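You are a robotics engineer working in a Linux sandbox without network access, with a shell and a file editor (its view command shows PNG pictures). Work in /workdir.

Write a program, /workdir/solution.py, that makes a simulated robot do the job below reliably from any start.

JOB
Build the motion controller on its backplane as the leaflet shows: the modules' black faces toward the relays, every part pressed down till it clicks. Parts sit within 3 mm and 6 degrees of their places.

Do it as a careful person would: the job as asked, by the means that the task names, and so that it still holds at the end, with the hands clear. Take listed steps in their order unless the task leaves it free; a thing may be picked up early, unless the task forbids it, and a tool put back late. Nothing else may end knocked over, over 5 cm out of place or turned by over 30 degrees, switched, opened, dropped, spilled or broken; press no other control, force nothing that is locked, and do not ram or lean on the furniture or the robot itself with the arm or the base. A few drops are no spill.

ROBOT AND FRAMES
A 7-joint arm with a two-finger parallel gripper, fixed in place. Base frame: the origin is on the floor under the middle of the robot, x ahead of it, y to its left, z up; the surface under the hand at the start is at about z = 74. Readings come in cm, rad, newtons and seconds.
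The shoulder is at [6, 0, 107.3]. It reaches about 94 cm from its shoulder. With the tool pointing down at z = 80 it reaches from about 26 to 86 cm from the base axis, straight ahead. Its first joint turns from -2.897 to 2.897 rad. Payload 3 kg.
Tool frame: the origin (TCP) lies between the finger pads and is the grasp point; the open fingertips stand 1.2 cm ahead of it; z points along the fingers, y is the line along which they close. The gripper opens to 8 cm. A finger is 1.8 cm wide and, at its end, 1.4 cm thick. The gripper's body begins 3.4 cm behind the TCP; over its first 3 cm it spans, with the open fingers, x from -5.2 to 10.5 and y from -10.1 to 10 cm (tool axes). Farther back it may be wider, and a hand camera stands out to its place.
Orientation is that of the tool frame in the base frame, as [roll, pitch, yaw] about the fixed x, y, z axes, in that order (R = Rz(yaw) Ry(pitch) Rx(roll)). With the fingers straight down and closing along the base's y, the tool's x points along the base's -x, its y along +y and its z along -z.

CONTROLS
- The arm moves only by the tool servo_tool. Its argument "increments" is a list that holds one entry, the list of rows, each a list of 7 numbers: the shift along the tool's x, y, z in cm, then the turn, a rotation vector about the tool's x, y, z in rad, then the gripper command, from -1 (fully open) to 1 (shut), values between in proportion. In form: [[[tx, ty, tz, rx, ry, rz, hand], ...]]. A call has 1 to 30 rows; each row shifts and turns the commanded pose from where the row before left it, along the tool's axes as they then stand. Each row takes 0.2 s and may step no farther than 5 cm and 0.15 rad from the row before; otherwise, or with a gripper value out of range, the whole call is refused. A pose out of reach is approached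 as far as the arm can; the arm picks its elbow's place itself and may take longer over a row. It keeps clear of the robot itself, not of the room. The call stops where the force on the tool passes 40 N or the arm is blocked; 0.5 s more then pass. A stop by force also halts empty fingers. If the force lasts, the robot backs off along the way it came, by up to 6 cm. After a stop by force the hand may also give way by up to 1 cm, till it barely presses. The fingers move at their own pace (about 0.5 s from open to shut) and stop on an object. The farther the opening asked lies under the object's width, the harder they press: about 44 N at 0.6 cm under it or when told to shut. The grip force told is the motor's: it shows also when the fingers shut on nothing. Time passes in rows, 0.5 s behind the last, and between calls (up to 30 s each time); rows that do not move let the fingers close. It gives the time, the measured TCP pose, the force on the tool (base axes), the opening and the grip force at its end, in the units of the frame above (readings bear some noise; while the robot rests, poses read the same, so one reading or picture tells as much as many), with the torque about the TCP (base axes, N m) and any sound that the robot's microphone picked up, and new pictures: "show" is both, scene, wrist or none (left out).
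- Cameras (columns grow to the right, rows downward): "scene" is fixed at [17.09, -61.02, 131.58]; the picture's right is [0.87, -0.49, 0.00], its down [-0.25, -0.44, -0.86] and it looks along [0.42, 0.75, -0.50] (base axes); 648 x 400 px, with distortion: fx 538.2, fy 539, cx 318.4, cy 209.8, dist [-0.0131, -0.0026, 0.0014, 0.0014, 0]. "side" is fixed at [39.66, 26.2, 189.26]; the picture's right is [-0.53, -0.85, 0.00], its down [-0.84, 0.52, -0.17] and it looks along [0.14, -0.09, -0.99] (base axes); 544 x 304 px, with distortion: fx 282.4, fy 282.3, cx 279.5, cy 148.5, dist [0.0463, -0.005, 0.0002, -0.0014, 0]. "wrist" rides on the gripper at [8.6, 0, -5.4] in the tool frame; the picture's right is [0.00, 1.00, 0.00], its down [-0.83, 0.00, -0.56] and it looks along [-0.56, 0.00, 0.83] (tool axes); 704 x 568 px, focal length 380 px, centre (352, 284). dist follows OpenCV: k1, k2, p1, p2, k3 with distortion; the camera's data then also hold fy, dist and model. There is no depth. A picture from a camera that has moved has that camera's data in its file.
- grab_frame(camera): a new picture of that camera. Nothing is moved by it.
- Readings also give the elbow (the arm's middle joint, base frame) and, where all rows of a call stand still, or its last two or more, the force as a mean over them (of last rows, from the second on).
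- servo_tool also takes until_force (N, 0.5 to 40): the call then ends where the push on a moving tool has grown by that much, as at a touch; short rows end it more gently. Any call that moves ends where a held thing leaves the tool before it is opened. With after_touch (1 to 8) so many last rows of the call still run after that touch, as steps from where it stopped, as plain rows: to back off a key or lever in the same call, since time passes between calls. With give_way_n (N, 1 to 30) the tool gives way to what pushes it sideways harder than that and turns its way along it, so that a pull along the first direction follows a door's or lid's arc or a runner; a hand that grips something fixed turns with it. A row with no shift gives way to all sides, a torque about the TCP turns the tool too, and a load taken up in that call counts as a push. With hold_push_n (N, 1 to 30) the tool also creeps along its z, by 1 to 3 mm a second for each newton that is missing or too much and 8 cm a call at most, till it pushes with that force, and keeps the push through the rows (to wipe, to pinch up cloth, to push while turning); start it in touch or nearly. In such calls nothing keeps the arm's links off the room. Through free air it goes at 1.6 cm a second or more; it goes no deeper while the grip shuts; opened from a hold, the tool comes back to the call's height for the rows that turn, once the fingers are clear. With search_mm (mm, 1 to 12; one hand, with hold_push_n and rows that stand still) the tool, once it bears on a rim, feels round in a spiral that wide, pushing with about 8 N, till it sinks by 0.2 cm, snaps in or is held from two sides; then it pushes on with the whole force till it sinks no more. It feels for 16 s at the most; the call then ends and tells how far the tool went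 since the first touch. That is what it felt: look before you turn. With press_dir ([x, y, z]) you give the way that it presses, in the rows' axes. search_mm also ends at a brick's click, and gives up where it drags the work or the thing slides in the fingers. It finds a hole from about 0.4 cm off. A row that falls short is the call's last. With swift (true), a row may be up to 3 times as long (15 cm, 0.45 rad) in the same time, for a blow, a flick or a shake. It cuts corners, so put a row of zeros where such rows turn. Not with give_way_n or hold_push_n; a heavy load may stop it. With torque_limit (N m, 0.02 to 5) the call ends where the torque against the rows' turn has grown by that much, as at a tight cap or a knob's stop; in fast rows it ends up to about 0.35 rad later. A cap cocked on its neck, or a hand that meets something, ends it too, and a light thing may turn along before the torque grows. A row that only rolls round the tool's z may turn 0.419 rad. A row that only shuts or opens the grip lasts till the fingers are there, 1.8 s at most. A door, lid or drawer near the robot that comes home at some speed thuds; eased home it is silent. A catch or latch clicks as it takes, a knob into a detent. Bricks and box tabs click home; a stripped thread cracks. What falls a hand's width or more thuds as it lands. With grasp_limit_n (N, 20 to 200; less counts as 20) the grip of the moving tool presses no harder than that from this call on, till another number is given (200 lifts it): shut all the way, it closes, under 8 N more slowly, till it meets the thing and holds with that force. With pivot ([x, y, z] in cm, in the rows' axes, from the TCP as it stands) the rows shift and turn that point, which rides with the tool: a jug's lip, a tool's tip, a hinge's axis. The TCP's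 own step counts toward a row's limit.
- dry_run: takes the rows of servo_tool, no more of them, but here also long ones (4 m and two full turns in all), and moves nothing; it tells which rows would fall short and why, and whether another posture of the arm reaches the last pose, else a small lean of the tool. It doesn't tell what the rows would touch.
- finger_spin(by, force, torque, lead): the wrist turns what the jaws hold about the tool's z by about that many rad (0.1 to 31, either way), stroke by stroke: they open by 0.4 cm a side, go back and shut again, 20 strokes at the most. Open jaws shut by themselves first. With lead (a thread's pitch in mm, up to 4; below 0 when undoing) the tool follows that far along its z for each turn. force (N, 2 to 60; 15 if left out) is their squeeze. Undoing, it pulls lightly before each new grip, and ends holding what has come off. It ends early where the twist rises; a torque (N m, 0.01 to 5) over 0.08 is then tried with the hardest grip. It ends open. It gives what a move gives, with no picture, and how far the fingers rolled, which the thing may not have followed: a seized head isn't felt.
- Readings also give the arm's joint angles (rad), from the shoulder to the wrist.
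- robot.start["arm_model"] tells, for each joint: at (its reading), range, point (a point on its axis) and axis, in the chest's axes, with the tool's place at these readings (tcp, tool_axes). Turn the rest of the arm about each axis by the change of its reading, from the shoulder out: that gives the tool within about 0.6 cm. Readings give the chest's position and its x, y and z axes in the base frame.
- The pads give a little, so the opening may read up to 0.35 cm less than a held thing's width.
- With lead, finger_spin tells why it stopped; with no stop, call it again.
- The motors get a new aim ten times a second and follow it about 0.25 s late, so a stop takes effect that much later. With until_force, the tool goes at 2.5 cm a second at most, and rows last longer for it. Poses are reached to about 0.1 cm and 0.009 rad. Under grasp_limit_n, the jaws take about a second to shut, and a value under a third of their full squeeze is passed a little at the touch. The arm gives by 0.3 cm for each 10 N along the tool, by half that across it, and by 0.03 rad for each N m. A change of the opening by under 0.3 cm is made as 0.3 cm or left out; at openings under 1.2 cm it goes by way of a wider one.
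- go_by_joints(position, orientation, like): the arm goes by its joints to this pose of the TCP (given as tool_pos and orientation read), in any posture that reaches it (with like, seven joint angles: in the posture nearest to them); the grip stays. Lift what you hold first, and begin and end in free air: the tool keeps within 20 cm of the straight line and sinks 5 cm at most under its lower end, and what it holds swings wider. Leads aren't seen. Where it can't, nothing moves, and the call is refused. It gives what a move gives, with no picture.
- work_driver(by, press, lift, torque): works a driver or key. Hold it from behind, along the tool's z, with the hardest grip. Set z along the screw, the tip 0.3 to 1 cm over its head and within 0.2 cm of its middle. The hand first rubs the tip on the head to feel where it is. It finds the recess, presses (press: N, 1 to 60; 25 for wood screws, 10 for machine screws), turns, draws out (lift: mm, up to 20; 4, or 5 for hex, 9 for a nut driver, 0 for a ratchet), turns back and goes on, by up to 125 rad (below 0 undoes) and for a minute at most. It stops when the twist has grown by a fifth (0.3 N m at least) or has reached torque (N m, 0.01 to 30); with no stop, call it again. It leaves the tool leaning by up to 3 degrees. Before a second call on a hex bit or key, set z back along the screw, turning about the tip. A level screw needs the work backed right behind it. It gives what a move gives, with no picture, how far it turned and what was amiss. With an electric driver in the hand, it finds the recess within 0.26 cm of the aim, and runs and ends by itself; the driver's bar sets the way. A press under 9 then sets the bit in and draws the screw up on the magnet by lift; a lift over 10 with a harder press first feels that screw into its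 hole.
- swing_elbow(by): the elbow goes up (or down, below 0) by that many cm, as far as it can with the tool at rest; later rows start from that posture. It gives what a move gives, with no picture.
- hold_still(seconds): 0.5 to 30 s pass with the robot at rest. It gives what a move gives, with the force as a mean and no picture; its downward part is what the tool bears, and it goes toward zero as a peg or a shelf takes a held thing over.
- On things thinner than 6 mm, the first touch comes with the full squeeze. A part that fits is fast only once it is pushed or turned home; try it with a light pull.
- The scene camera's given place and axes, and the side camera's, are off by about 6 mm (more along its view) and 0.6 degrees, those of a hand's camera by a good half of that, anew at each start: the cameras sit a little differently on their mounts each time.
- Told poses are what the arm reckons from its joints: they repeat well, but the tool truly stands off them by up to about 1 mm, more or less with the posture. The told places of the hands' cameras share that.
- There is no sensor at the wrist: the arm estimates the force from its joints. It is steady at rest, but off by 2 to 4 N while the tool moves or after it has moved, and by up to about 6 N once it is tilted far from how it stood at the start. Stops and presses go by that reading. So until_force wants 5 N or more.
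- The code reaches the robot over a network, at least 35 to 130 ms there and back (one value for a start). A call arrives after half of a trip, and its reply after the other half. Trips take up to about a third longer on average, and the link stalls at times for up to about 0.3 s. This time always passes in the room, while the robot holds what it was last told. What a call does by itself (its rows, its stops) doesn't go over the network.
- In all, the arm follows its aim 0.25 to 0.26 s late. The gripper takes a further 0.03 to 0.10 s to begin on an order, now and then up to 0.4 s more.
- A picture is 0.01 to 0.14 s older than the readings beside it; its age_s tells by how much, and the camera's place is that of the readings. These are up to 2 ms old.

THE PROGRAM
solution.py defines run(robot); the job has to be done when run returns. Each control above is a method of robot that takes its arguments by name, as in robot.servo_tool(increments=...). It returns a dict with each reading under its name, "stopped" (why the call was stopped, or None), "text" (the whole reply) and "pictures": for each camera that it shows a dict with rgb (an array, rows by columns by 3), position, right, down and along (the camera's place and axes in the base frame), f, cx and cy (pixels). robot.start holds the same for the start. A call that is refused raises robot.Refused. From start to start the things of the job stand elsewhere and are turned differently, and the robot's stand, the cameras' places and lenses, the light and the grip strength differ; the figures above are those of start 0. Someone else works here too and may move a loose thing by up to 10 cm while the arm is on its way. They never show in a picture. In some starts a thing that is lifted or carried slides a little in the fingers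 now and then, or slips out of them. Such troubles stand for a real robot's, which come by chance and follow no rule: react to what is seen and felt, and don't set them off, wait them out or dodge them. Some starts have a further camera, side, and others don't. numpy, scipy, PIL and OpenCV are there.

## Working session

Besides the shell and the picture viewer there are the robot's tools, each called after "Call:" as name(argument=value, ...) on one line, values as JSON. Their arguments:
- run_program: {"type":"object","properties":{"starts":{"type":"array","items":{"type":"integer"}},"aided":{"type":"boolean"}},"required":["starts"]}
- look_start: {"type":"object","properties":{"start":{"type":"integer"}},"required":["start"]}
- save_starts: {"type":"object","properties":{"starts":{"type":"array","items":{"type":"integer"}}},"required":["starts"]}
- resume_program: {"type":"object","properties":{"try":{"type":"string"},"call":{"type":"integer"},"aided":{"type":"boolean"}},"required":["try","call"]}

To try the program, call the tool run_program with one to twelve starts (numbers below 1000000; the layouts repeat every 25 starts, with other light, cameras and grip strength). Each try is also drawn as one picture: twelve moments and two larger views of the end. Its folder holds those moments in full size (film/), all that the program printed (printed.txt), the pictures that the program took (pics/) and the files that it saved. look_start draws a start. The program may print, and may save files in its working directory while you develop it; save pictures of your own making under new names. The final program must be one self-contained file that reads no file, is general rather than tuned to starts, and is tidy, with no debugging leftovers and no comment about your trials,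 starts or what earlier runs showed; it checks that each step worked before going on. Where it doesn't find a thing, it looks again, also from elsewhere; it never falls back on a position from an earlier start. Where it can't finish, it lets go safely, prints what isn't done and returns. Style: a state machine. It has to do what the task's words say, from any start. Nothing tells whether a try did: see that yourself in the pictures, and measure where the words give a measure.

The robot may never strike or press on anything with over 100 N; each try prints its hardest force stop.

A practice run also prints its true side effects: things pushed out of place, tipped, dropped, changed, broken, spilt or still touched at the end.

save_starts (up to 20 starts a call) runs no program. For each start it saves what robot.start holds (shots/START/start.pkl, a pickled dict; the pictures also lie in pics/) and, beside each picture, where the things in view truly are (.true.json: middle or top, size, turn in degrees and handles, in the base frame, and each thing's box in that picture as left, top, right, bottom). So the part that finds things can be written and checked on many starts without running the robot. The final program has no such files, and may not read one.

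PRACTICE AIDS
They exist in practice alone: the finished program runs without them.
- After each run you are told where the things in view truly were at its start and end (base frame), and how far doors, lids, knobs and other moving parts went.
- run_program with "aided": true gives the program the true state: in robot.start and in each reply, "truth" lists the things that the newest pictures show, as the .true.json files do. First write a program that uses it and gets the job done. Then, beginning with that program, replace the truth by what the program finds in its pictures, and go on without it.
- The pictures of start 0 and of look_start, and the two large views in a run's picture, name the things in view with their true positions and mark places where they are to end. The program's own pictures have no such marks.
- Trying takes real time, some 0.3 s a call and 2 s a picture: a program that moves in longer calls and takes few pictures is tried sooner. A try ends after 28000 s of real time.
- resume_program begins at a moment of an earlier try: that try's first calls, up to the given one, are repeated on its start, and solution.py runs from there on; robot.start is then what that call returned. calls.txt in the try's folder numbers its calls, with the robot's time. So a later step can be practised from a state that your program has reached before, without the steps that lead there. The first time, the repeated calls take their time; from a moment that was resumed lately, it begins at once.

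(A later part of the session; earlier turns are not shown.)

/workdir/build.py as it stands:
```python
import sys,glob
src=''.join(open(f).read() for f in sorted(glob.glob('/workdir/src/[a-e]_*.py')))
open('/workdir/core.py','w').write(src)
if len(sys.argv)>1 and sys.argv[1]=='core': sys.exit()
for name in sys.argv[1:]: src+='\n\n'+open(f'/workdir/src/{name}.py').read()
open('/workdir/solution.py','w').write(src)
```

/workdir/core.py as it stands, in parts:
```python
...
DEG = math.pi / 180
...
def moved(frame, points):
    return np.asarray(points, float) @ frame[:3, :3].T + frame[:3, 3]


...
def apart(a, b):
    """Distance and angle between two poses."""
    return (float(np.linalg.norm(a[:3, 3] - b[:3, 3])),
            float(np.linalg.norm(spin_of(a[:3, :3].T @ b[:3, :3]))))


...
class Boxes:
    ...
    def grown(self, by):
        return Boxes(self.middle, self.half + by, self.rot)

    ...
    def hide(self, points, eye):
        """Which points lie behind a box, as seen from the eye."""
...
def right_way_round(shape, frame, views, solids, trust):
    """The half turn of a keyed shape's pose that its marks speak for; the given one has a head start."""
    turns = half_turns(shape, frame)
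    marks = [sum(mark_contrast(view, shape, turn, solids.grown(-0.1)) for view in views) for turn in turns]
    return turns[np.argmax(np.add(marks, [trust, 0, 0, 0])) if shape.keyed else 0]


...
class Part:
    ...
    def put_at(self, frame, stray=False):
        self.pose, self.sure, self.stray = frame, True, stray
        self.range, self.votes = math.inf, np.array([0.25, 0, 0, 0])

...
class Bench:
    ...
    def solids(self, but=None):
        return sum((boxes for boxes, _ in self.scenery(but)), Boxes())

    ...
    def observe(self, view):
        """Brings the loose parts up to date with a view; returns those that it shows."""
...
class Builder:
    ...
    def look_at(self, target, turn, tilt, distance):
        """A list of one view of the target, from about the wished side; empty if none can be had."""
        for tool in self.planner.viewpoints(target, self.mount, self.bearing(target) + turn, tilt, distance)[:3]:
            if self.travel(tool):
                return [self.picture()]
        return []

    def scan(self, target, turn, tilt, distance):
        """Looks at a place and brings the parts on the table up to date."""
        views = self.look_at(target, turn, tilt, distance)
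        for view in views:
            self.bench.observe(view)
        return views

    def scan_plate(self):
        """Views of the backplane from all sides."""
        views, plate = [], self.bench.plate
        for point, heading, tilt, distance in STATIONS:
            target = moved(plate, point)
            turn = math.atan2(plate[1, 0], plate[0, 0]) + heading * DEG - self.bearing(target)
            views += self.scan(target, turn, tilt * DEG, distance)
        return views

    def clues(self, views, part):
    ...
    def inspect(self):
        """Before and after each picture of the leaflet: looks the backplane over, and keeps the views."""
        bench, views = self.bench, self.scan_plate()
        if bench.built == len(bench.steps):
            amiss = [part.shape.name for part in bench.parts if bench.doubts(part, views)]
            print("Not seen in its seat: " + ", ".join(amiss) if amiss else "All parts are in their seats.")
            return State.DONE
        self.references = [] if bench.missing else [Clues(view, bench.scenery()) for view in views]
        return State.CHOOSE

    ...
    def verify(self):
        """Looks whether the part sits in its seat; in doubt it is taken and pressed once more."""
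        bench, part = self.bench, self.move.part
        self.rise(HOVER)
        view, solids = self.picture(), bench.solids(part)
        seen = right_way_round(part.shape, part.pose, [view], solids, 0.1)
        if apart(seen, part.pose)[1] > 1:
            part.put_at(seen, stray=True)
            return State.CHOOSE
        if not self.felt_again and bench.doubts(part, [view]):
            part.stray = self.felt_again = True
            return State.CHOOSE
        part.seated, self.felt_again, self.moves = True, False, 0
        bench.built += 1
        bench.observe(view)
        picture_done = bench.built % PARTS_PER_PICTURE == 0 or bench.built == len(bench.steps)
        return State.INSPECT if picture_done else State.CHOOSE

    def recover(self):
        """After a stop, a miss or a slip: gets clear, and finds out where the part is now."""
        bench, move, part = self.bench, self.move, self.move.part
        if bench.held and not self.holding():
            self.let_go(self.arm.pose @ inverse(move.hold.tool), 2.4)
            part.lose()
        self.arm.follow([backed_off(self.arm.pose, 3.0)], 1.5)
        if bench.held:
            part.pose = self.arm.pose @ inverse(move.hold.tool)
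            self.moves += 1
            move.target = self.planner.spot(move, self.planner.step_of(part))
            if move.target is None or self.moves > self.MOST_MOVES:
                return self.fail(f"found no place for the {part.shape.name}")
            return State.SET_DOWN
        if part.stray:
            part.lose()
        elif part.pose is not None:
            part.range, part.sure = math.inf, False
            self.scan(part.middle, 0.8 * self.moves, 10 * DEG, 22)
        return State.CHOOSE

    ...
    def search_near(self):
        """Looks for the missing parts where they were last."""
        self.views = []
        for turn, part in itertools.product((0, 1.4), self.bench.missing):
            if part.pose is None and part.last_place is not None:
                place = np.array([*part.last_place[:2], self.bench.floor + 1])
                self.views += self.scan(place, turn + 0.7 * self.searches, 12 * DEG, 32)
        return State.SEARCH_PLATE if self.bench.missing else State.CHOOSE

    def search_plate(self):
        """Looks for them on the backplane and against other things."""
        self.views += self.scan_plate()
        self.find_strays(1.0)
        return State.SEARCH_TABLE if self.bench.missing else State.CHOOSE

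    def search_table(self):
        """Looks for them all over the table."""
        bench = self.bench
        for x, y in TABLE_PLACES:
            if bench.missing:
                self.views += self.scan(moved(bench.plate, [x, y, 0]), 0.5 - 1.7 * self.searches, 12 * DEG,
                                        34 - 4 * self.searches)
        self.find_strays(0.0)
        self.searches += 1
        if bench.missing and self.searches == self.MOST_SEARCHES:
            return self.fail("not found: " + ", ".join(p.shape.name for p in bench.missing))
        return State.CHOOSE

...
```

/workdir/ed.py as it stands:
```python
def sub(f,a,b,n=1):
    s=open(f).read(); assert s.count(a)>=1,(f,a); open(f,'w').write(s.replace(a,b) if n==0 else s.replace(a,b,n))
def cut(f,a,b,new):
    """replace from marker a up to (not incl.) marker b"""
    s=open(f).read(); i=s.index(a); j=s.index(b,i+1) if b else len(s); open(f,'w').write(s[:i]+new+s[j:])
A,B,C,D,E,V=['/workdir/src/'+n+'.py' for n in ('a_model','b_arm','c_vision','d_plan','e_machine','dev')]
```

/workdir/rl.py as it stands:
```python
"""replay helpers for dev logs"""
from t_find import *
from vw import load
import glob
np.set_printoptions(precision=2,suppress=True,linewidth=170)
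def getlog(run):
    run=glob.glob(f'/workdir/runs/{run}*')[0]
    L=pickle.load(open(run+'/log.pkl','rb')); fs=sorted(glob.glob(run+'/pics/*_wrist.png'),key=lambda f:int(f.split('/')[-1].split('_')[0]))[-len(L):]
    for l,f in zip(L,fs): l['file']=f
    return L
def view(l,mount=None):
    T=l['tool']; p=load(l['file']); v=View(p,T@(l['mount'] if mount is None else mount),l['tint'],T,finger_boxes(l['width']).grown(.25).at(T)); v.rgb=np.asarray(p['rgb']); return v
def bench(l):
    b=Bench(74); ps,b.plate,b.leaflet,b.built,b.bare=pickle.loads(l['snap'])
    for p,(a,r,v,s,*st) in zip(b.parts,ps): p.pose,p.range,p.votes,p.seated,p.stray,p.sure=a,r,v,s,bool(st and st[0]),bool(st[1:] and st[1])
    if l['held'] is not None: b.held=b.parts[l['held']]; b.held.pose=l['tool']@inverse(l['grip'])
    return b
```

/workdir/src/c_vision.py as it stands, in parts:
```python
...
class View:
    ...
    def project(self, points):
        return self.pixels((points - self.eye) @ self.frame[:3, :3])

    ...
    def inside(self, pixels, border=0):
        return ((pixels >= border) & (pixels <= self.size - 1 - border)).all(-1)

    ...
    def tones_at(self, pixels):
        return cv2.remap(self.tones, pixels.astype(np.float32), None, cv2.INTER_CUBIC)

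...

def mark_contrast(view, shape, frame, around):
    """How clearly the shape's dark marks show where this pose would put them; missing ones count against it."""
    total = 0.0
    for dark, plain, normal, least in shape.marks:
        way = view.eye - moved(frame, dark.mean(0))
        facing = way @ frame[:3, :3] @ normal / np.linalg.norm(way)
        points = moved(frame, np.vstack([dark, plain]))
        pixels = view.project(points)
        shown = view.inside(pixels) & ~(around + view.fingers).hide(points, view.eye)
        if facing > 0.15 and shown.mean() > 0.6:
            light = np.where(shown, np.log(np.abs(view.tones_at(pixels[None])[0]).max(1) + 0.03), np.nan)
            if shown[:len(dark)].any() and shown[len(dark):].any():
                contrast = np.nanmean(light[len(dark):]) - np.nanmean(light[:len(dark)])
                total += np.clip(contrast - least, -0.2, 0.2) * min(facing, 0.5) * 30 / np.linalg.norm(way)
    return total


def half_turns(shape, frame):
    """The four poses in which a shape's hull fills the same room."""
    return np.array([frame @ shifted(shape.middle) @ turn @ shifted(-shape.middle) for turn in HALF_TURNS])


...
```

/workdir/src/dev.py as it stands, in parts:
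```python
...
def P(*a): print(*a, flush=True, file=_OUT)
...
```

```bash
cd /workdir && cp -r src keep/src_027 && grep -n "def tones_at" -A8 src/c_vision.py && cat > /tmp/e1.py <<'EOF'
from ed import *
sub(C,'''        pixels = view.project(points)
        shown = view.inside(pixels) & ~(around + view.fingers).hide(points, view.eye)
        if facing > 0.15 and shown.mean() > 0.6:
            light = np.where(shown, np.log(np.abs(view.tones_at(pixels[None])[0]).max(1) + 0.03), np.nan)
            if shown[:len(dark)].any() and shown[len(dark):].any():
                contrast = np.nanmean(light[len(dark):]) - np.nanmean(light[:len(dark)])
                total += np.clip(contrast - least, -0.2, 0.2) * min(facing, 0.5) * 30 / np.linalg.norm(way)
''','''        shown = view.inside(view.project(points)) & ~(around + view.fingers).hide(points, view.eye)
        if facing > 0.15 and shown.mean() > 0.6 and shown[:len(dark)].any() and shown[len(dark):].any():
            pixels = np.array([view.project(points + slide * frame[:3, 2]) for slide in MARK_SLIDES])
            light = np.where(shown, np.log(np.abs(view.tones_at(pixels)).max(2) + 0.03), np.nan)
            contrast = (np.nanmean(light[:, len(dark):], 1) - np.nanmean(light[:, :len(dark)], 1)).max()
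            total += np.clip(contrast - least, -0.2, 0.2) * min(facing, 0.5) * 30 / np.linalg.norm(way)
''')
sub(C,'''def mark_contrast(view''','''MARK_SLIDES = (-0.2, -0.1, 0.0, 0.1, 0.2)


def mark_contrast(view''')
EOF
./py /tmp/e1.py; export OMP_NUM_THREADS=1 OPENBLAS_NUM_THREADS=1; python3 build.py core && ./py t_marks.py
```

```text
87:    def tones_at(self, pixels):
88-        return cv2.remap(self.tones, pixels.astype(np.float32), None, cv2.INTER_CUBIC)
89-
90-    def cover(self, boxes):
91-        """The pixels that the boxes cover."""
92-        mask = np.zeros(self.size[::-1], np.uint8)
93-        for corners in (boxes.corners() - self.eye) @ self.frame[:3, :3]:
94-            ahead, behind = corners[corners[:, 2] > 1], corners[corners[:, 2] <= 1]
95-            cuts = [a + (b - a) * (a[2] - 1) / (a[2] - b[2]) for a in ahead for b in behind]
('VERIFY', True, True) 145 flip [0.06 0.08 0.12 0.26] face [0.16 0.17 0.22 0.46]
     027_start145 28 processor module [ 0.12  0.05  0.05 -0.06]
     021_start122 37 processor module [ 0.15  0.07  0.07 -0.01]
('APPROACH', True, True) 150 flip [0.2  0.29 0.32 0.38] face [0.32 0.41 0.44 0.47]
     027_start141 19 supply module [ 0.24  0.04  0.04 -0.08]
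     027_start145 65 axis module [ 0.3   0.02  0.02 -0.13]
('APPROACH', True, False) 243 flip [0.05 0.09 0.11 0.16] face [-0. -0. -0.  0.]
     027_start140 38 input module [0.23 0.18 0.18 0.23]
     027_start137 34 processor module [0.18 0.1  0.1  0.18]
('APPROACH', False, False) 208 flip [-0.06 -0.03  0.04  0.16] face [-0.  0.  0.  0.]
     027_start140 105 yellow terminal block [0.01 0.07 0.07 0.01]
     027_start147 93 white terminal block [0.22 0.26 0.26 0.22]
('APPROACH', False, True) 104 flip [-0.41 -0.01  0.01  0.06] face [-0.  0.  0.  0.]
     027_start143 105 yellow terminal block [-0.21  0.2   0.2  -0.21]
     021_start121 94 red terminal block [0.14 0.14 0.14 0.14]
```

```bash
cd /workdir && cp keep/src_027/c_vision.py src/c_vision.py && python3 build.py core && cat > t_marks2.py <<'EOF'
"""margins of the marks test for seated modules on the INSPECT views"""
from rl import *
import itertools
from multiprocessing import Pool
cv2.setNumThreads(1)
def run(d):
    L=getlog(d.split('/')[-1]); out=[]
    for built in (3,6):
        G=[l for l in L if l['state']=='INSPECT' and bench(l).built==built]
        if not G: continue
        b=bench(G[0]); vs=[view(l) for l in G[:4]]
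        for p in b.parts:
            if p.seated and p.shape.keyed:
                ar=b.solids(p).grown(-.1)
                out.append((d[5:],built,p.shape.name,len(vs),[sum(mark_contrast(v,p.shape,t,ar) for v in vs) for t in half_turns(p.shape,p.pose)]))
    return out
if __name__=='__main__':
    with Pool(2) as P: R=sum(P.map(run,sorted(glob.glob('runs/021*')+glob.glob('runs/027*'))),[])
    M=np.array([r[4] for r in R]); m=M[:,0]-M[:,1:].max(1)
    print(len(R),np.percentile(m,[0,1,5,50]))
    for k in np.argsort(m)[:4]: print(R[k][:4],M[k])
EOF
export OMP_NUM_THREADS=1 OPENBLAS_NUM_THREADS=1; ./py t_marks2.py
```

```text
216 [0.51 0.53 0.54 0.6 ]
('021_start116', 3, 'processor module', 4) [ 0.51 -0.   -0.1  -0.45]
('021_start116', 6, 'supply module', 4) [ 0.53  0.   -0.09 -0.45]
('021_start116', 6, 'processor module', 4) [ 0.52 -0.   -0.1  -0.45]
('021_start114', 6, 'supply module', 4) [ 0.55  0.01 -0.09 -0.51]
```

```bash
cd /workdir && cat > /tmp/e2.py <<'EOF'
from ed import *
sub(E,'''    def scan(self, target, turn, tilt, distance):
        """Looks at a place and brings the parts on the table up to date."""
        views = self.look_at(target, turn, tilt, distance)
        for view in views:
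            self.bench.observe(view)
        return views

    def scan_plate(self):
        """Views of the backplane from all sides."""
''','''    def look_round_plate(self):
        """Views of the backplane from all sides."""
''')
sub(E,'''            views += self.scan(target, turn, tilt * DEG, distance)
        return views
''','''            views += self.look_at(target, turn, tilt * DEG, distance)
        return views

    def noted(self, views):
        """The views, once the parts on the table have been brought up to date with them."""
        for view in views:
            self.bench.observe(view)
        return views
''')
sub(E,"bench, views = self.bench, self.scan_plate()","bench, views = self.bench, self.noted(self.look_round_plate())")
sub(E,"self.scan(part.middle, 0.8 * self.moves, 10 * DEG, 22)","self.noted(self.look_at(part.middle, 0.8 * self.moves, 10 * DEG, 22))")
sub(E,"self.views += self.scan(place, turn + 0.7 * self.searches, 12 * DEG, 32)","self.views += self.noted(self.look_at(place, turn + 0.7 * self.searches, 12 * DEG, 32))")
sub(E,"self.views += self.scan_plate()","self.views += self.noted(self.look_round_plate())")
sub(E,'''                self.views += self.scan(moved(bench.plate, [x, y, 0]), 0.5 - 1.7 * self.searches, 12 * DEG,
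                                        34 - 4 * self.searches)
''','''                self.views += self.noted(self.look_at(moved(bench.plate, [x, y, 0]), 0.5 - 1.7 * self.searches,
                                                      12 * DEG, 34 - 4 * self.searches))
''')
sub(E,'''        """Looks whether the part sits in its seat; in doubt it is taken and pressed once more."""''',
'''        """Looks whether the part sits in its seat the right way round; in doubt it is taken and pressed again."""''')
sub(E,'''        if apart(seen, part.pose)[1] > 1:
            part.put_at(seen, stray=True)
''','''        if apart(seen, part.pose)[1] > 1:
            seen = right_way_round(part.shape, part.pose, [view] + self.look_round_plate(), solids, 0.1)
        if apart(seen, part.pose)[1] > 1:
            part.put_at(seen, stray=True)
''')
EOF
./py /tmp/e2.py; grep -n "scan" src/*.py; python3 build.py core && python3 /tmp/unused.py; awk 'length>120' core.py | wc -l; cat src/b_arm.py
```

```text
def find_plate
def survey
def inspect
def choose
def examine
def approach
def grasp
def set_down
def align
def press
def verify
def recover
def search_near
def search_plate
def search_table
def give_up
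no docstring: ['State']
0


# ---------------------------------------------------------------------------- the hand

FINGER_TIP, FULLY_OPEN, RELEASE_PLAY = 1.2, 8.0, 0.9
HAND_BODY = Boxes.spanning(
    (-2.2, 2.2, -10.1, 10.1, -5.0, -3.4), (-2.7, 2.7, -10.2, 10.2, -8.0, -4.8),
    (-3.2, 3.2, -10.2, 10.2, -11.0, -8.0), (-4.4, 4.4, -9.0, 10.3, -15.0, -10.8),
    (-5.25, -2.7, -1.6, 1.6, -8.2, -4.45), (2.8, 9.0, -0.6, 0.6, -10.0, -7.0)
) + Boxes([(9.3, 0, -6.6)], [(1.25, 1.4, 1.15)], [spin(Y * -0.597)])


def finger_boxes(opening):
    y = opening / 2
    return Boxes.spanning(*[span for s in (-1, 1) for span in (
        (-0.9, 0.9, s * y, s * (y + 1.4), -0.8, FINGER_TIP),
        (-1.0, 1.0, s * (y + 0.7), s * (y + 2.0), -1.7, -0.8),
        (-1.05, 1.05, s * (y + 1.0), s * (y + 2.6), -3.4, -1.7))])


def hand_boxes(opening):
    return HAND_BODY + finger_boxes(opening)


def gaps(boxes, frames, obstacles, enough=4.0):
    """For each frame, the least gap between the boxes carried there and the obstacles."""
    out = np.full(len(frames), enough)
    if not len(obstacles) or not len(frames):
        return out
    middle = (frames[:, :3, :3] @ boxes.middle.T).transpose(0, 2, 1) + frames[:, None, :3, 3]
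    reach = np.tile(np.linalg.norm(boxes.half, axis=1), len(frames))
    bottom = (frames[:, 2, :3] @ boxes.corners().transpose(0, 2, 1)).min(2).T + frames[:, None, 2, 3]
    high = obstacles.corners()[..., 2].max(1)[:, None] > bottom.ravel() - enough
    obstacles, high = obstacles[high.any(1)], high[high.any(1)]
    other, index = np.nonzero(high & (obstacles.distances(middle.reshape(-1, 3)) < reach + enough))
    frame, own = np.divmod(index, len(boxes))
    back = obstacles.rot[other].transpose(0, 2, 1)
    rot = back @ frames[frame, :3, :3] @ boxes.rot[own]
    way = (back @ (middle[frame, own] - obstacles.middle[other])[..., None])[..., 0]
    a, b, size = obstacles.half[other], boxes.half[own], np.abs(rot)
    gap = np.maximum((np.abs(way) - a - (size @ b[..., None])[..., 0]).max(1),
                     (np.abs((way[:, None] @ rot)[:, 0]) - b - (a[:, None] @ size)[:, 0]).max(1))
    for i, j in itertools.product(range(3), repeat=2):
        k, l, m, n = (i + 1) % 3, (i + 2) % 3, (j + 1) % 3, (j + 2) % 3
        span = (np.abs(way[:, l] * rot[:, k, j] - way[:, k] * rot[:, l, j])
                - a[:, k] * size[:, l, j] - a[:, l] * size[:, k, j]
                - b[:, m] * size[:, i, n] - b[:, n] * size[:, i, m])
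        length = np.hypot(rot[:, k, j], rot[:, l, j])
        gap = np.maximum(gap, np.where(length > 0.05, span / np.maximum(length, 0.05), -np.inf))
    np.minimum.at(out, frame, gap)
    return out


def lowest(boxes, frames):
    """For each frame, the height of the lowest corner of the boxes carried there."""
    return (frames[..., 2, :3] @ boxes.corners().reshape(-1, 3).T).min(-1) + frames[..., 2, 3]


# ---------------------------------------------------------------------------- the arm

WRIST_BEND, ANY_BEND = 0.15, -math.pi
ARM_GIVE = 0.03  # cm for each newton


def tool_pose(reading):
    return pose(Rotation.from_euler("xyz", reading["orientation"]).as_matrix(), reading["tool_pos"])


class Kinematics:
    """Predicts the arm's posture, with the elbow up, for poses of the tool.

    As a rule the wrist is kept bent and not swung far: through the straight posture it may flip over.
    """

    STRETCHED, STRAIGHT, WRIST_SWING = 0.47, 0.12, 1.9
    HAND_LENGTH, WRIST_OFFSET, LONGEST = 21.0, 8.8, 71.7
    LINK_RADII = np.array([5.5, 6.0, 5.0, 5.2, 5.0, 6.0, 6.0, 6.5])

    def __init__(self, start):
        model = start["arm_model"]
        chest = pose(np.array(start["chest axes"]).T, start["chest position"])
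        self.at = np.array(model["at"])
        self.low, self.high = np.array(model["range"]).T
        self.points = moved(chest, model["point"])
        axes = np.array(model["axis"]) @ chest[:3, :3].T
        self.axes = axes / np.linalg.norm(axes, axis=1)[:, None]
        self.tool = tool_pose(start)
        self.shoulder = self.points[0]
        self.roll_middle = (self.low[6] + self.high[6]) / 2

    def forward(self, joints):
        """Tool poses, and a point on each joint's axis with that axis."""
        frame = np.tile(np.eye(4), (len(joints), 1, 1))
        points, axes = [], []
        for point, axis, angle in zip(self.points, self.axes, (joints - self.at).T):
            points.append(frame[:, :3, :3] @ point + frame[:, :3, 3])
            axes.append(frame[:, :3, :3] @ axis)
            cross = np.cross(np.eye(3), axis)
            step = np.tile(np.eye(4), (len(joints), 1, 1))
            step[:, :3, :3] += (np.sin(angle)[:, None, None] * cross
                                + (1 - np.cos(angle))[:, None, None] * (cross @ cross))
            step[:, :3, 3] = point - step[:, :3, :3] @ point
            frame = frame @ step
        return frame @ self.tool, np.stack(points, 1), np.stack(axes, 1)

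    def solve(self, frames, bend=WRIST_BEND):
        """Joint angles for each frame, and how far they stay from their limits (< 0: no way)."""
        way = frames[:, :3, 3] - self.HAND_LENGTH * frames[:, :3, 2] - self.shoulder
        bearing = np.arctan2(way[:, 1], way[:, 0])
        joints = np.tile([0.0, 0.6, 0.0, 1.9, 0.0, 0.7, 0.0], (len(frames), 1))
        joints[:, 0] = bearing
        joints[:, 6] = bearing - np.arctan2(-frames[:, 1, 0] - frames[:, 0, 1],
                                            frames[:, 1, 1] - frames[:, 0, 0])
        free = [0, 1, 3, 4, 5, 6]
        for _ in range(24):
            tool, points, axes = self.forward(joints)
            error = np.hstack([frames[:, :3, 3] - tool[:, :3, 3],
                               20 * spin_of(frames[:, :3, :3] @ tool[:, :3, :3].transpose(0, 2, 1))])
            slope = np.concatenate([np.cross(axes, tool[:, None, :3, 3] - points), 20 * axes], 2)[:, free]
            step = np.linalg.solve(slope @ slope.transpose(0, 2, 1) + 0.3 * np.eye(6),
                                   slope @ error[..., None])[..., 0]
            joints[:, free] += step / np.maximum(np.abs(step).max(1, keepdims=True) / 0.4, 1)
            joints[:, 3] = np.maximum(joints[:, 3], self.STRETCHED + 0.04)
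            if np.abs(step).max() < 1e-3:
                break
        flipped = np.abs(wrap(joints[:, 4])) > self.WRIST_SWING
        joints[flipped, 4:] = joints[flipped, 4:] * [1, -1, 1] + [math.pi, 0, math.pi]
        straight = np.abs(joints[:, 5]) < self.STRAIGHT
        joints[:, 4], joints[:, 6] = (wrap(joints[:, 4]) * ~straight,
                                      wrap(joints[:, 6] + joints[:, 4] * straight, self.roll_middle))
        room = np.minimum(joints - self.low, self.high - joints).min(1)
        room = np.min([room, joints[:, 3] - self.STRETCHED + 0.15, joints[:, 5] - bend,
                       self.WRIST_SWING - np.abs(joints[:, 4])], axis=0)
        return joints, np.where(np.linalg.norm(error, axis=1) < np.where(straight, 1.0, 0.1), room, -1.0)

    def in_reach(self, frames):
        """A quick test of whether the arm is long enough for these poses."""
        way = frames[:, :3, 3] - self.HAND_LENGTH * frames[:, :3, 2] - self.shoulder
        along = (way * frames[:, :3, 2]).sum(1)
        beside = np.linalg.norm(way - along[:, None] * frames[:, :3, 2], axis=1)
        return np.hypot(along, beside - self.WRIST_OFFSET) < self.LONGEST

    def elbow_drift(self, joints, tool):
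        """How far the elbow is from its highest place."""
        elbows = self.forward(np.array([joints, self.solve(tool[None])[0][0]]))[1][:, 3]
        return np.linalg.norm(elbows[0] - elbows[1])

    def link_gaps(self, joints, obstacles, floor):
        """The least gap between the wrist and forearm, taken as balls, and their surroundings."""
        tool, points, axes = self.forward(joints)
        elbow, wrist, side = points[:, 3], points[:, 4], axes[:, 5]
        balls = [wrist, wrist + 7.5 * side]
        balls += [tool[:, :3, 3] - back * tool[:, :3, 2] for back in (16, 21, 25)]
        balls += [wrist + share * (elbow - wrist) + out * side
                  for share, out in ((0.2, 7), (0.4, 4), (0.6, 0))]
        balls = np.stack(balls, 1)
        near = obstacles.distances(balls.reshape(-1, 3)).min(0).reshape(balls.shape[:2])
        return (np.minimum(near, balls[..., 2] - floor) - self.LINK_RADII).min(1)

    def to_polar(self, frame, roll):
        """A tool pose as (radius, bearing, height, lean x, lean y, twist) about the first joint.

        Of the twists that differ by whole turns, it gives the one that goes with that roll of
        the last joint, so that a straight line in these numbers keeps off the joint's stops.
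        """
        way = frame[:3, 3] - self.shoulder
        bearing = math.atan2(way[1], way[0])
        rot = spin(Z * -bearing) @ frame[:3, :3]
        axis = np.cross(-Z, rot[:, 2])
        lean = axis / max(np.linalg.norm(axis), 1e-9) * math.acos(np.clip(-rot[2, 2], -1, 1))
        flat = spin(-lean) @ rot
        twist = wrap(math.atan2(-flat[0, 1], flat[1, 1]), -roll)
        return np.array([math.hypot(way[0], way[1]), bearing, frame[2, 3], lean[0], lean[1], twist])

    def from_polar(self, polar):
        radius, bearing, height, lean_x, lean_y, twist = polar
        around = spin(Z * bearing)
        return pose(around @ spin([lean_x, lean_y, 0]) @ downward(twist),
                    [*(self.shoulder + radius * around[:, 0])[:2], height])

    def polar_way(self, corners):
        """Tool poses along straight lines between polar corners, with a pause at each corner."""
        way = [corners[0]] * 2
        for start, end in zip(corners, corners[1:]):
            count = math.ceil(np.linalg.norm((end - start) * [1, max(start[0], end[0]), 1, 22, 22, 22]) / 3)
            way += [*np.linspace(start, end, count + 1)[1:], end] if count else []
        return np.array([self.from_polar(polar) for polar in way])


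def between(a, b, step, turn):
    """Poses on the straight way from a to b, without a."""
    distance, angle = apart(a, b)
    count = max(1, math.ceil(max(distance / step, angle / turn)))
    rotation = spin_of(a[:3, :3].T @ b[:3, :3])
    return [pose(a[:3, :3] @ spin(rotation * s), a[:3, 3] + s * (b[:3, 3] - a[:3, 3]))
            for s in np.arange(1, count + 1) / count]


class Arm:
    """Sends poses to the robot and keeps its last reading."""

    MOST_ROWS = 30

    def __init__(self, robot):
        self.robot, self.reading = robot, robot.start
        self.grip = -1.0
        self.clicks = 0

    @property
    def pose(self):
        return tool_pose(self.reading)

    @property
    def joints(self):
        return np.array(self.reading["joint angles"])

    @property
    def width(self):
        return self.reading["width"]

    @property
    def push(self):
        """The force with which the tool bears down."""
        return self.reading["wrist_force"][2]

    def note(self, reading):
        self.reading = reading
        heard = str(reading.get("heard", ""))
        self.clicks += "snap" in heard or "click" in heard
        return not reading["stopped"]

    def send(self, rows, **options):
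        """Runs the rows; False if the robot stopped them."""
        rows = [[float(value) for value in row] + [self.grip] for row in rows]
        return self.note(self.robot.servo_tool(increments=[rows], show="none", **options))

    def follow(self, way, step=4.0, **options):
        """Moves through the poses; False if the robot stopped on the way or fell short."""
        dense = [self.pose]
        for goal in way:
            dense += between(dense[-1], goal, step, 0.14)
        for first in range(1, len(dense), self.MOST_ROWS - 1):
            chunk = [self.pose, *between(self.pose, dense[first], 4.9, 0.148),
                     *dense[first + 1:first + self.MOST_ROWS - 1]]
            steps = [inverse(a) @ b for a, b in zip(chunk, chunk[1:])][:self.MOST_ROWS]
            if not self.send([[*s[:3, 3], *spin_of(s[:3, :3])] for s in steps], **options):
                return False
            distance, angle = apart(self.pose, chunk[-1])
            if distance > 1.5 or angle > 0.1:
                return False
        return True

    def creep(self, goal, force, step=0.5):
        """Moves slowly to the goal; False if something pushed back before."""
        return self.follow([goal], step, until_force=force)

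    def settle_at(self, goal):
        """Takes out what is left of the error after a move."""
        for _ in range(2):
            distance, angle = apart(self.pose, goal)
            if distance < 0.04 and angle < 0.008:
                break
            self.follow([goal], 0.5)

    def want_opening(self, opening):
        self.grip = float(np.clip(1 - 2 * opening / FULLY_OPEN, -1, 1))

    def open_to(self, opening):
        """Moves the fingers alone, and once more if a stop has halted them."""
        self.want_opening(opening)
        if not self.send([np.zeros(6)]):
            self.send([np.zeros(6)])

    def shut(self):
        self.open_to(0.0)

    def press_down(self, force, **options):
        self.send([np.zeros(6)] * 5, hold_push_n=force, press_dir=(-self.pose[2, :3]).tolist(), **options)

    def change_posture(self, control, **arguments):
        """Calls a control that the robot may refuse; then the arm stays as it is."""
        with contextlib.suppress(self.robot.Refused):
            self.note(control(**arguments))
```

```bash
cd /workdir && sed -n 200,604p src/d_plan.py
```

```text
# ---------------------------------------------------------------------------- ways to hold a part

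PAD = patch(np.linspace(-0.8, 0.8, 7), 0, np.linspace(-0.6, 1.1, 7))
HOVER = 5.0


class Hold:
    """A grip on a part: the tool's pose in the part's frame.

    up:   the part's axis that points up when it is set down again.
    ease: how much less the hand leans then, which keeps it off the table.
    skew: the turn by which the jaws are off square as they close; they set the part square.
    seat: the part's pose on the backplane, if the grip is for putting it in.
    """

    def __init__(self, tool, width, merit, up, ease=0.0, skew=np.zeros(3), seat=None):
        self.tool, self.width, self.merit, self.up = tool, width, merit, up
        self.ease, self.skew, self.seat = ease, skew, seat
        self.put = tool @ turned(Y, ease)

    def on(self, part):
        """Where the tool goes to take the part."""
        return skewed(part, self.skew) @ self.tool


def skewed(part, skew):
    return part.pose @ pose(spin(skew), part.shape.body_middle) @ shifted(-part.shape.body_middle)


def raised(frames, by):
    return shifted(Z * by) @ frames


def backed_off(tools, by):
    """Tool poses drawn back upward in the plane of the pads."""
    away = Z - tools[..., 2:3, 1] * tools[..., :3, 1]
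    tools = tools.copy()
    tools[..., :3, 3] += by * away / np.linalg.norm(away, axis=-1, keepdims=True)
    return tools


def pad_share(shape, tools):
    """For each tool pose in the part's frame, how much of a pad lies on the part's body."""
    points = PAD @ tools[:, :3, :3].transpose(0, 2, 1) + tools[:, None, :3, 3]
    middle, size = shape.gripped(tools[0, :3, 1])
    return (np.abs(points - middle) < size / 2).all(2).mean(1)


def firm_holds(shape, tools):
    """Of tool poses in the part's frame, those that grip it well, with their merits."""
    depth = ((shape.corners.reshape(-1, 3) - tools[:, None, :3, 3]) * tools[:, None, :3, 2]).sum(2).min(1)
    share = pad_share(shape, tools)
    lever = np.linalg.norm(tools[:, :3, :3] @ PAD.mean(0) + tools[:, :3, 3] - shape.gripped(tools[0, :3, 1])[0], axis=1)
    good = (depth > -2.9) & (share > 0.15)
    return tools[good], (np.sqrt(share) - 0.06 * lever)[good]


def clear_of_table(tools, width):
    return np.minimum(lowest(finger_boxes(width), tools) - 0.22, lowest(HAND_BODY, tools) - 0.4)


def hold_options(shape, up, across, tilt):
    """Tool poses in the part's frame on a grid over the body, with their merits."""
    rest = shape.resting(up, 0.0, (0, 0), 0.0)
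    middle, size = shape.gripped(across)
    closing, body = rest[:3, :3] @ across, moved(rest, middle)
    rot = downward(math.atan2(-closing[0], closing[1]), tilt)
    along = np.cross(closing, Z)
    length, height = np.abs(np.array([along, Z]) @ rest[:3, :3]) @ size / 2 + 1
    grid = patch(np.arange(-length, length, 0.1 + length / 20), 0, np.arange(-height, height, 0.07))
    tools = np.tile(pose(rot), (len(grid), 1, 1))
    tools[:, :3, 3] = body + grid[:, :1] * along + grid[:, 2:] * Z
    width = np.abs(across) @ size
    tools = inverse(rest) @ tools[clear_of_table(tools, width) > 0]
    return *firm_holds(shape, tools), width


def closing_axes(shape, up):
    return [sign * axis for axis in (X, Y, Z) for sign in (1, -1)
            if not axis @ up and (axis[2] == 0 or len(shape.boxes) == 1 or shape.size[0] < 2)]


@functools.cache
def turning_holds(shape, up):
    """Grips that turn a part by a quarter turn toward upright."""
    up, holds = np.array(up), []
    for across, tilt in itertools.product(closing_axes(shape, up), np.arange(43, 56, 2) * DEG):
        new_up = np.cross(across, up)
        if new_up[2] <= up[2] or (up[2] == 0 and new_up[2] == 0):
            continue
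        tools, merits, width = hold_options(shape, up, across, tilt)
        rest = shape.resting(new_up, 0.0, (0, 0), 0.0)
        options = []
        for ease in np.array([0, 2, 4]) * DEG:
            clear = clear_of_table(rest @ tools @ turned(Y, ease), width)
            score = np.where(clear > 0, merits - 1.5 * ease + 0.3 * np.minimum(clear, 0.5), -1)
            if len(score) and score.max() > 0:
                options.append(Hold(tools[score.argmax()], width, score.max(), new_up, ease))
        holds += sorted(options, key=lambda hold: -hold.merit)[:1]
    return holds


@functools.cache
def shifting_holds(shape, up):
    """Grips that move a part as it lies: by its middle, or by an end or askew where it is far off."""
    up, holds = np.array(up), []
    for across, tilt in itertools.product(closing_axes(shape, up), np.array([-30, -15, 0, 15, 30, 40, 50]) * DEG):
        tools, merits, width = hold_options(shape, up, across, tilt)
        if not len(tools):
            continue
        forward = tools[:, :3, 3] @ np.cross(across, up) * np.sign(tilt)
        firm = merits > 0.6 * merits.max()
        for index in {merits.argmax(), np.where(firm, forward, -np.inf).argmax()}:
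            merit = merits[index] - 0.25 * abs(tilt) - 0.2 * abs(across[2])
            holds += [Hold(tools[index], width, merit - 1.5 * abs(skew), up, skew=skew * up)
                      for skew in np.array([0, -12, 12, -24, 24]) * DEG]
    return holds


def stray_stances(part):
    """Ways to set the hand on a part in any pose: (tool poses over its body, their merits, width, up, skew).

    The jaws may stand askew, turned about the upright and about a level axis.
    """
    shape, sky, spread = part.shape, part.pose[2, :3], np.linspace(-1, 1, 7)
    for across, tilt in itertools.product(AXES, np.arange(-50, 51, 5) * DEG):
        slope, level = math.asin(np.clip(across @ sky, -1, 1)), np.cross(sky, across)
        middle, size = shape.gripped(across)
        width = np.abs(across) @ size
        if abs(slope) > 55 * DEG:
            continue
        level /= np.linalg.norm(level)
        ahead = spin(across * tilt) @ np.cross(level, across)
        grid = patch(*[0 if closing else spread for closing in across])
        tools = np.tile(pose(np.column_stack([np.cross(across, ahead), across, ahead])), (len(grid), 1, 1))
        tools[:, :3, 3] = middle + grid * (size / 2 + 0.15) - PAD[:, 2].mean() * ahead
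        tools, merits = firm_holds(shape, tools)
        up = AXES[(AXES @ ahead).argmin()]
        merits += np.minimum(clear_of_table(shape.resting(up, 0.0, (0, 0), 0.0) @ tools, width) + 0.3, 0)
        rolls = np.arange(-0.5, 0.51, 0.1)
        rolls = rolls[(rolls > min(slope, 0) - 0.33) & (rolls < max(slope, 0) + 0.33)]
        for roll, yaw in itertools.product(rolls, np.arange(-42, 43, 7) * DEG) if len(tools) else ():
            awkward = 1.2 * math.hypot(roll, yaw) + 0.6 * abs(roll - slope) + 0.2 * abs(tilt)
            yield tools, merits - awkward, width, up, (roll * level + yaw * sky).round(6)


def stray_holds(part, solids, in_reach):
    """Grips that reach a part between the things round it, the most promising first."""
    solids = solids[solids.distances(part.middle[None])[:, 0] < 18]
    for tools, merits, width, up, skew in sorted(stray_stances(part), key=lambda stance: -stance[1].max()):
        needed = np.abs(spin(skew) @ tools[0, :3, 1]) @ part.shape.size
        frames, fingers = skewed(part, skew) @ tools, finger_boxes(needed + 1.0)
        gap = np.where(in_reach(frames) & (needed < FULLY_OPEN - 0.7), 0.5, 0.0)
        for boxes, by in ((fingers, 0), (finger_boxes(width + 0.3), 0), (HAND_BODY, 0),
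                          *((HAND_BODY + fingers, by) for by in (1.5, 3, HOVER))):
            free = gap > 0.1
            if free.any():
                gap[free] = np.minimum(gap[free], gaps(boxes, backed_off(frames[free], by), solids, 0.5))
        if gap.max() > 0.1:
            score = np.where(gap > 0.1, merits + 0.6 * gap, -np.inf)
            yield Hold(tools[score.argmax()], width, score.max(), up, skew=skew)


def seating_holds(shape):
    """Grips from above on an upright part."""
    holds, width = [], shape.body_size[shape.across]
    for yaw, tilt, below in itertools.product((0, math.pi), np.array([0, -10, 10]) * DEG, np.arange(-0.3, 1.6, 0.15)):
        rot = downward(yaw + (1 - shape.across) * math.pi / 2, tilt)
        tool = pose(rot, Z * (shape.size[2] - below) - rot[:, 2] * [0.5, 0.5, 0])
        holds.append(Hold(tool, width, np.sqrt(pad_share(shape, tool[None])[0]) - 1.2 * abs(tilt) + 0.02 * below, Z))
    return holds


def in_place(frame, seat):
    distance, angle = apart(frame, seat)
    return distance < 0.45 and angle < 7 * DEG


class Move:
    """One grip on a part, and the pose to which it takes it."""

    def __init__(self, part, hold, opening):
        self.part, self.hold, self.opening = part, hold, opening
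        self.width, self.target = hold.width, hold.seat

    @property
    def grip_pose(self):
        return self.hold.on(self.part)


# ---------------------------------------------------------------------------- planning

class Planner:
    """Chooses grips, free spots, viewpoints and the ways between them."""

    MARGIN, LOAD_MARGIN, SAG = 1.5, 1.0, 1.0

    def __init__(self, arm, kinematics, bench):
        self.arm, self.kinematics, self.bench = arm, kinematics, bench

    def room(self, tools, obstacles, lifts=(0.0, HOVER), bend=WRIST_BEND):
        """How far the joints stay from their stops at these poses and above them (< 0: no way)."""
        room = np.full(len(tools), np.inf)
        for lift in lifts:
            joints, here = self.kinematics.solve(raised(tools, lift), bend)
            clear = self.kinematics.link_gaps(joints, obstacles, self.bench.floor) > 0.7
            room = np.minimum(room, np.where(clear, here, -1.0))
        return room

    def ranked(self, part, holds, obstacles, least=0.3, bend=WRIST_BEND):
        """The holds that can be had on a part where it is, as moves, the best first."""
        tools = np.array([hold.on(part) for hold in holds]).reshape(-1, 4, 4)
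        room, moves = self.room(tools, obstacles, bend=bend) if holds else [], []
        for hold, tool, spare in zip(holds, tools, room):
            misses = sum(distance < 2 and angle < 0.3 for distance, angle in (apart(tool, m) for m in part.missed))
            if spare < 0.08 or misses > 1:
                continue
            needed = np.abs(tool[:3, 1] @ part.pose[:3, :3]) @ part.shape.size
            for play in (2.4, 1.6, 1.0):
                opening = min(needed + play, FULLY_OPEN)
                gap = gaps(hand_boxes(opening), tool[None], obstacles, 1.5)[0]
                if opening > needed + 0.7 and gap > (0.8 if play > 1 else least):
                    merit = hold.merit + 0.15 * gap + 0.05 * play + 0.6 * min(spare, 0.4) - 0.4 * misses
                    moves.append((merit, Move(part, hold, opening)))
                    break
        return [move for _, move in sorted(moves, key=lambda item: -item[0])]

    def seat_holds(self, step):
        """The grips with which the part of a step can be put in, each with the seat's pose."""
        bench, shape = self.bench, self.bench.steps[step][0]
        obstacles, found = bench.fixtures(step), []
        for turn in (0,) if shape.keyed else (0, math.pi):
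            seat, holds = bench.seat(step) @ turned(Z, turn), seating_holds(shape)
            tools = seat @ np.array([hold.tool for hold in holds])
            gap = gaps(hand_boxes(holds[0].width + RELEASE_PLAY), tools, obstacles, 0.7)
            room = self.room(tools, obstacles)
            found += [Hold(hold.tool, hold.width, hold.merit + 0.8 * clear + 0.6 * min(spare, 0.4), Z, seat=seat)
                      for hold, clear, spare in zip(holds, gap, room) if clear > 0.25 and spare > 0.08]
        return sorted(found, key=lambda hold: -hold.merit)

    def onward_holds(self, shape, up, step):
        return self.seat_holds(step)[:12] if up[2] > 0.5 else turning_holds(shape, tuple(up))

    def spot(self, move, step, built=None):
        """A free resting pose for the move's part from which the work on it can go on."""
        bench, part, hold = self.bench, move.part, move.hold
        shape, obstacles = part.shape, bench.obstacles(part, built)
        places = bench.spots()
        places = places[obstacles.distances(places).min(0) > np.linalg.norm(shape.size) / 2 + 3]
        radii = np.linalg.norm((places - self.kinematics.shoulder)[:, :2], axis=1)
        cost = np.linalg.norm(places - part.middle, axis=1) + 3 * np.maximum(np.abs(radii - 54) - 10, 0)
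        cost += 40 * bench.assembly(0).grown(2).hide(places, part.middle * [1, 1, 0] + Z * bench.floor)
        rests = np.array([shape.resting(hold.up, yaw, (0, 0), bench.floor) for yaw in np.arange(0, 360, 20) * DEG])
        onward = sorted(self.onward_holds(shape, hold.up, step), key=lambda h: -h.merit)
        onward = list({tuple(np.round(h.tool[:3, 1])): h for h in onward[::-1]}.values())
        for batch in np.array_split(np.argsort(cost), max(len(cost) // 20, 1)):
            frames = np.repeat(rests[None], len(batch), 0)
            frames[..., :2, 3] += places[batch, None, :2]
            frames, merit = frames.reshape(-1, 4, 4), -np.repeat(cost[batch], len(rests)) / 60
            for choices in ([hold.put], [h.tool for h in onward]):
                best = np.full(len(frames), -np.inf)
                for tool in choices:
                    gap = gaps(hand_boxes(min(hold.width + 2.4, FULLY_OPEN)), frames @ tool, obstacles, 2.5)
                    free = np.nonzero((gap > 1.3) & (merit > -np.inf))[0]
                    if len(free):
                        room = self.room(frames[free] @ tool, obstacles)
                        ease = np.where(room > 0.2, np.minimum(room, 0.7) + 0.1 * gap[free], -np.inf)
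                        best[free] = np.maximum(best[free], ease)
                merit = merit + best
            merit -= [0.1 * apart(frame @ hold.put, move.grip_pose)[1] for frame in frames]
            if len(merit) and merit.max() > -np.inf:
                return frames[merit.argmax()]
        return None

    def with_spot(self, moves, step, built=None):
        for move in moves[:4]:
            move.target = self.spot(move, step, built)
            if move.target is not None:
                return move
        return None

    def step_of(self, part):
        """The last step at which this part may be wanted."""
        return max(step for step, (shape, _) in enumerate(self.bench.steps) if shape is part.shape)

    def advance(self, part, step):
        """The move that seats a part, or turns it toward upright."""
        moves = self.ranked(part, self.onward_holds(part.shape, part.up, step), self.bench.obstacles(part))
        if moves and part.up[2] > 0.5:
            return moves[0]
        return self.with_spot(moves, step)

    def shift(self, part):
        """The move that takes a part, as it lies, to where it stays within easy reach."""
        moves = self.ranked(part, shifting_holds(part.shape, tuple(part.up)), self.bench.obstacles(part))
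        step = self.step_of(part)
        return self.with_spot(moves, step, step)

    def retrieve(self, part):
        """The move that presses a stray part home if it stands in its seat, or else puts it on the table."""
        bench, step = self.bench, self.step_of(part)
        if part.shape is bench.steps[bench.built][0]:
            holds = [hold for hold in self.seat_holds(bench.built) if in_place(part.pose, hold.seat)]
            if holds:
                part.pose = raised(holds[0].seat, max(part.pose[2, 3] - holds[0].seat[2, 3], 0))
                return next(iter(self.ranked(part, holds, bench.obstacles(part), 0.1)), None)
        solids = bench.solids(part).grown(0.08)
        holds = stray_holds(part, solids, self.kinematics.in_reach)
        while some := list(itertools.islice(holds, 200)):
            moves = self.ranked(part, some, solids, 0.1)
            if not moves or moves[0].hold.merit < 0.4:
                moves = self.ranked(part, some, solids, 0.1, ANY_BEND)
            if move := self.with_spot(moves, step, step):
                return move
        return None

    def unblock(self, part):
        """The move that takes a neighbour out of the way."""
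        moves = self.ranked(part, shifting_holds(part.shape, tuple(part.up)), self.bench.fixtures())
        others = [other for other in self.bench.loose if other is not part and not other.stray]
        for move, other in itertools.product(moves[:12], others):
            if gaps(hand_boxes(move.opening), move.grip_pose[None], other.hull)[0] < 0.8:
                if shift := self.shift(other):
                    return shift
        return None

    def endangered(self, part):
        """Whether the next part to be seated would bar every good grip on this one."""
        fixtures = self.bench.fixtures(min(self.bench.built + 1, self.step_of(part)))
        if self.bench.assembly(0).distances(part.middle[None]).min() > 14:
            return False
        holds = [hold for hold in shifting_holds(part.shape, tuple(part.up)) if not hold.skew.any()]
        return not self.ranked(part, holds, fixtures.grown(0.3))

    def next_move(self):
        """Strays come first, then parts that would be shut in, then the part that the leaflet wants next."""
        bench = self.bench
        shape = bench.steps[bench.built][0]
        resting = [p for p in bench.loose if not p.stray]
        wanted = sorted((p for p in resting if p.shape is shape), key=lambda p: (-p.up[2], p.range))
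        plans = [lambda p=p: self.retrieve(p) for p in bench.loose if p.stray]
        plans += [lambda p=p: self.endangered(p) and self.shift(p) for p in resting if p.shape is not shape]
        plans += [lambda p=p: self.advance(p, bench.built) for p in wanted]
        plans += [lambda p=p: self.shift(p) for p in wanted]
        plans += [lambda p=p: self.unblock(p) for p in wanted]
        return next(filter(None, (plan() for plan in plans)), None)

    def viewpoints(self, target, mount, yaw, tilt, distance):
        """Tool poses from which the hand camera sees the target, the nearest to the wish first."""
        tools, costs = [], []
        for turn, lean, farther in itertools.product(np.arange(-150, 181, 30) * DEG, np.array([0, 15, -15, 30]) * DEG,
                                                     (0, 5, -5, 10, 16)):
            rot = downward(yaw + turn, tilt + lean)
            tools.append(pose(rot, target - rot @ moved(mount, (distance + farther) * np.array([0, -0.12, 1]))))
            costs.append(abs(turn) + 2 * abs(lean) + abs(farther) / 12)
        tools, obstacles = np.array(tools), self.bench.obstacles()
        hand, room = hand_boxes(FULLY_OPEN), self.room(tools, obstacles, [0.0])
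        good = (gaps(hand, tools, obstacles) > 2.5) & (lowest(hand, tools) > self.bench.floor + 8.5) & (room > 0.15)
        return tools[good][np.argsort((costs + 5 * np.maximum(0.45 - room, 0))[good])]

    def route(self, goal, opening, load):
        """Poses that lead the hand, and what it holds, to above the goal clear of everything.

        If the arm stands at one of its limits, it is the way that leaves that limit soonest.
        """
        kinematics, bench = self.kinematics, self.bench
        obstacles = bench.obstacles()
        opening = max(self.arm.width, opening)
        hand = hand_boxes(opening) + Boxes.spanning(block(1.8, opening, 0, FINGER_TIP))
        floor = bench.floor + (7.0 if bench.missing else 0.0)

        def clearance(frames):
            carried = [(hand, frames, 0.0)] + [(load, raised(frames, -sag), self.MARGIN - self.LOAD_MARGIN)
                                               for sag in (0.0, self.SAG) if len(load)]
            return np.min([np.minimum(gaps(boxes, at, obstacles), lowest(boxes, at) - floor) + bonus
                           for boxes, at, bonus in carried], axis=0)

        def freed(frame):
            column = np.array([raised(frame, lift) for lift in np.arange(0, 18, 0.5)])
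            return column[np.minimum(clearance(column), self.MARGIN + 0.3).argmax()]

        ends = np.array([freed(self.arm.pose), freed(goal)])
        needed = min(self.MARGIN, clearance(ends).min() - 0.1)
        joints = kinematics.solve(ends)[0]
        bend = WRIST_BEND if joints[:, 5].min() > WRIST_BEND + 0.03 else ANY_BEND
        a, b = kinematics.to_polar(ends[0], self.arm.joints[6]), kinematics.to_polar(ends[1], joints[1, 6])
        options, slanted = [[a, b]], []
        for lift, radius in sorted(itertools.product((0, 2, 4, 7, 11, 16, 22, 30), (99, 62, 50, 40)),
                                   key=lambda o: o[0] + (o[1] < 99) * (75 - o[1]) / 2):
            high = [np.array([*end[:2], max(a[2], b[2]) + lift, *end[3:]]) for end in (a, b)]
            drawn_in = [np.array([min(end[0], radius), *end[1:]]) for end in high]
            options.append([a, high[0], *drawn_in, high[1], b])
            slanted.append([a, *drawn_in, b])
        ways_out = []
        for corners in options + slanted:
            way = kinematics.polar_way(corners)
            if clearance(way).min() >= needed:
                free = self.room(way, obstacles, [0.0], bend) > 0.02
                if free.all():
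                    return way
                if free[free.argmax():].all():
                    ways_out.append((free.argmax(), way))
        return min(ways_out, key=lambda option: option[0], default=(0, None))[1]
```

```bash
cd /workdir && cat build.py src/stop.py src/quit.py && cat >> src/dev.py <<'EOF'
if globals().get('FLIP'):
    _rwr = right_way_round
    def right_way_round(shape, frame, views, solids, trust):
        out = _rwr(shape, frame, views, solids, trust)
        if trust and shape.keyed:
            P('    WAYROUND', shape.name, len(views), [round(float(sum(mark_contrast(v, shape, t, solids.grown(-.1)) for v in views)), 2) for t in half_turns(shape, frame)])
            if len(views) == 1: return half_turns(shape, frame)[1]
        return out
EOF
echo "FLIP, STOP_AT = 1, 6" > src/flip.py; python3 build.py flip dev && grep -n "^FLIP" solution.py
```

```text
import sys,glob
src=''.join(open(f).read() for f in sorted(glob.glob('/workdir/src/[a-e]_*.py')))
open('/workdir/core.py','w').write(src)
if len(sys.argv)>1 and sys.argv[1]=='core': sys.exit()
for name in sys.argv[1:]: src+='\n\n'+open(f'/workdir/src/{name}.py').read()
open('/workdir/solution.py','w').write(src)
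STOP_AT=1
QUIT_AT = 1
2283:FLIP, STOP_AT = 1, 6
```

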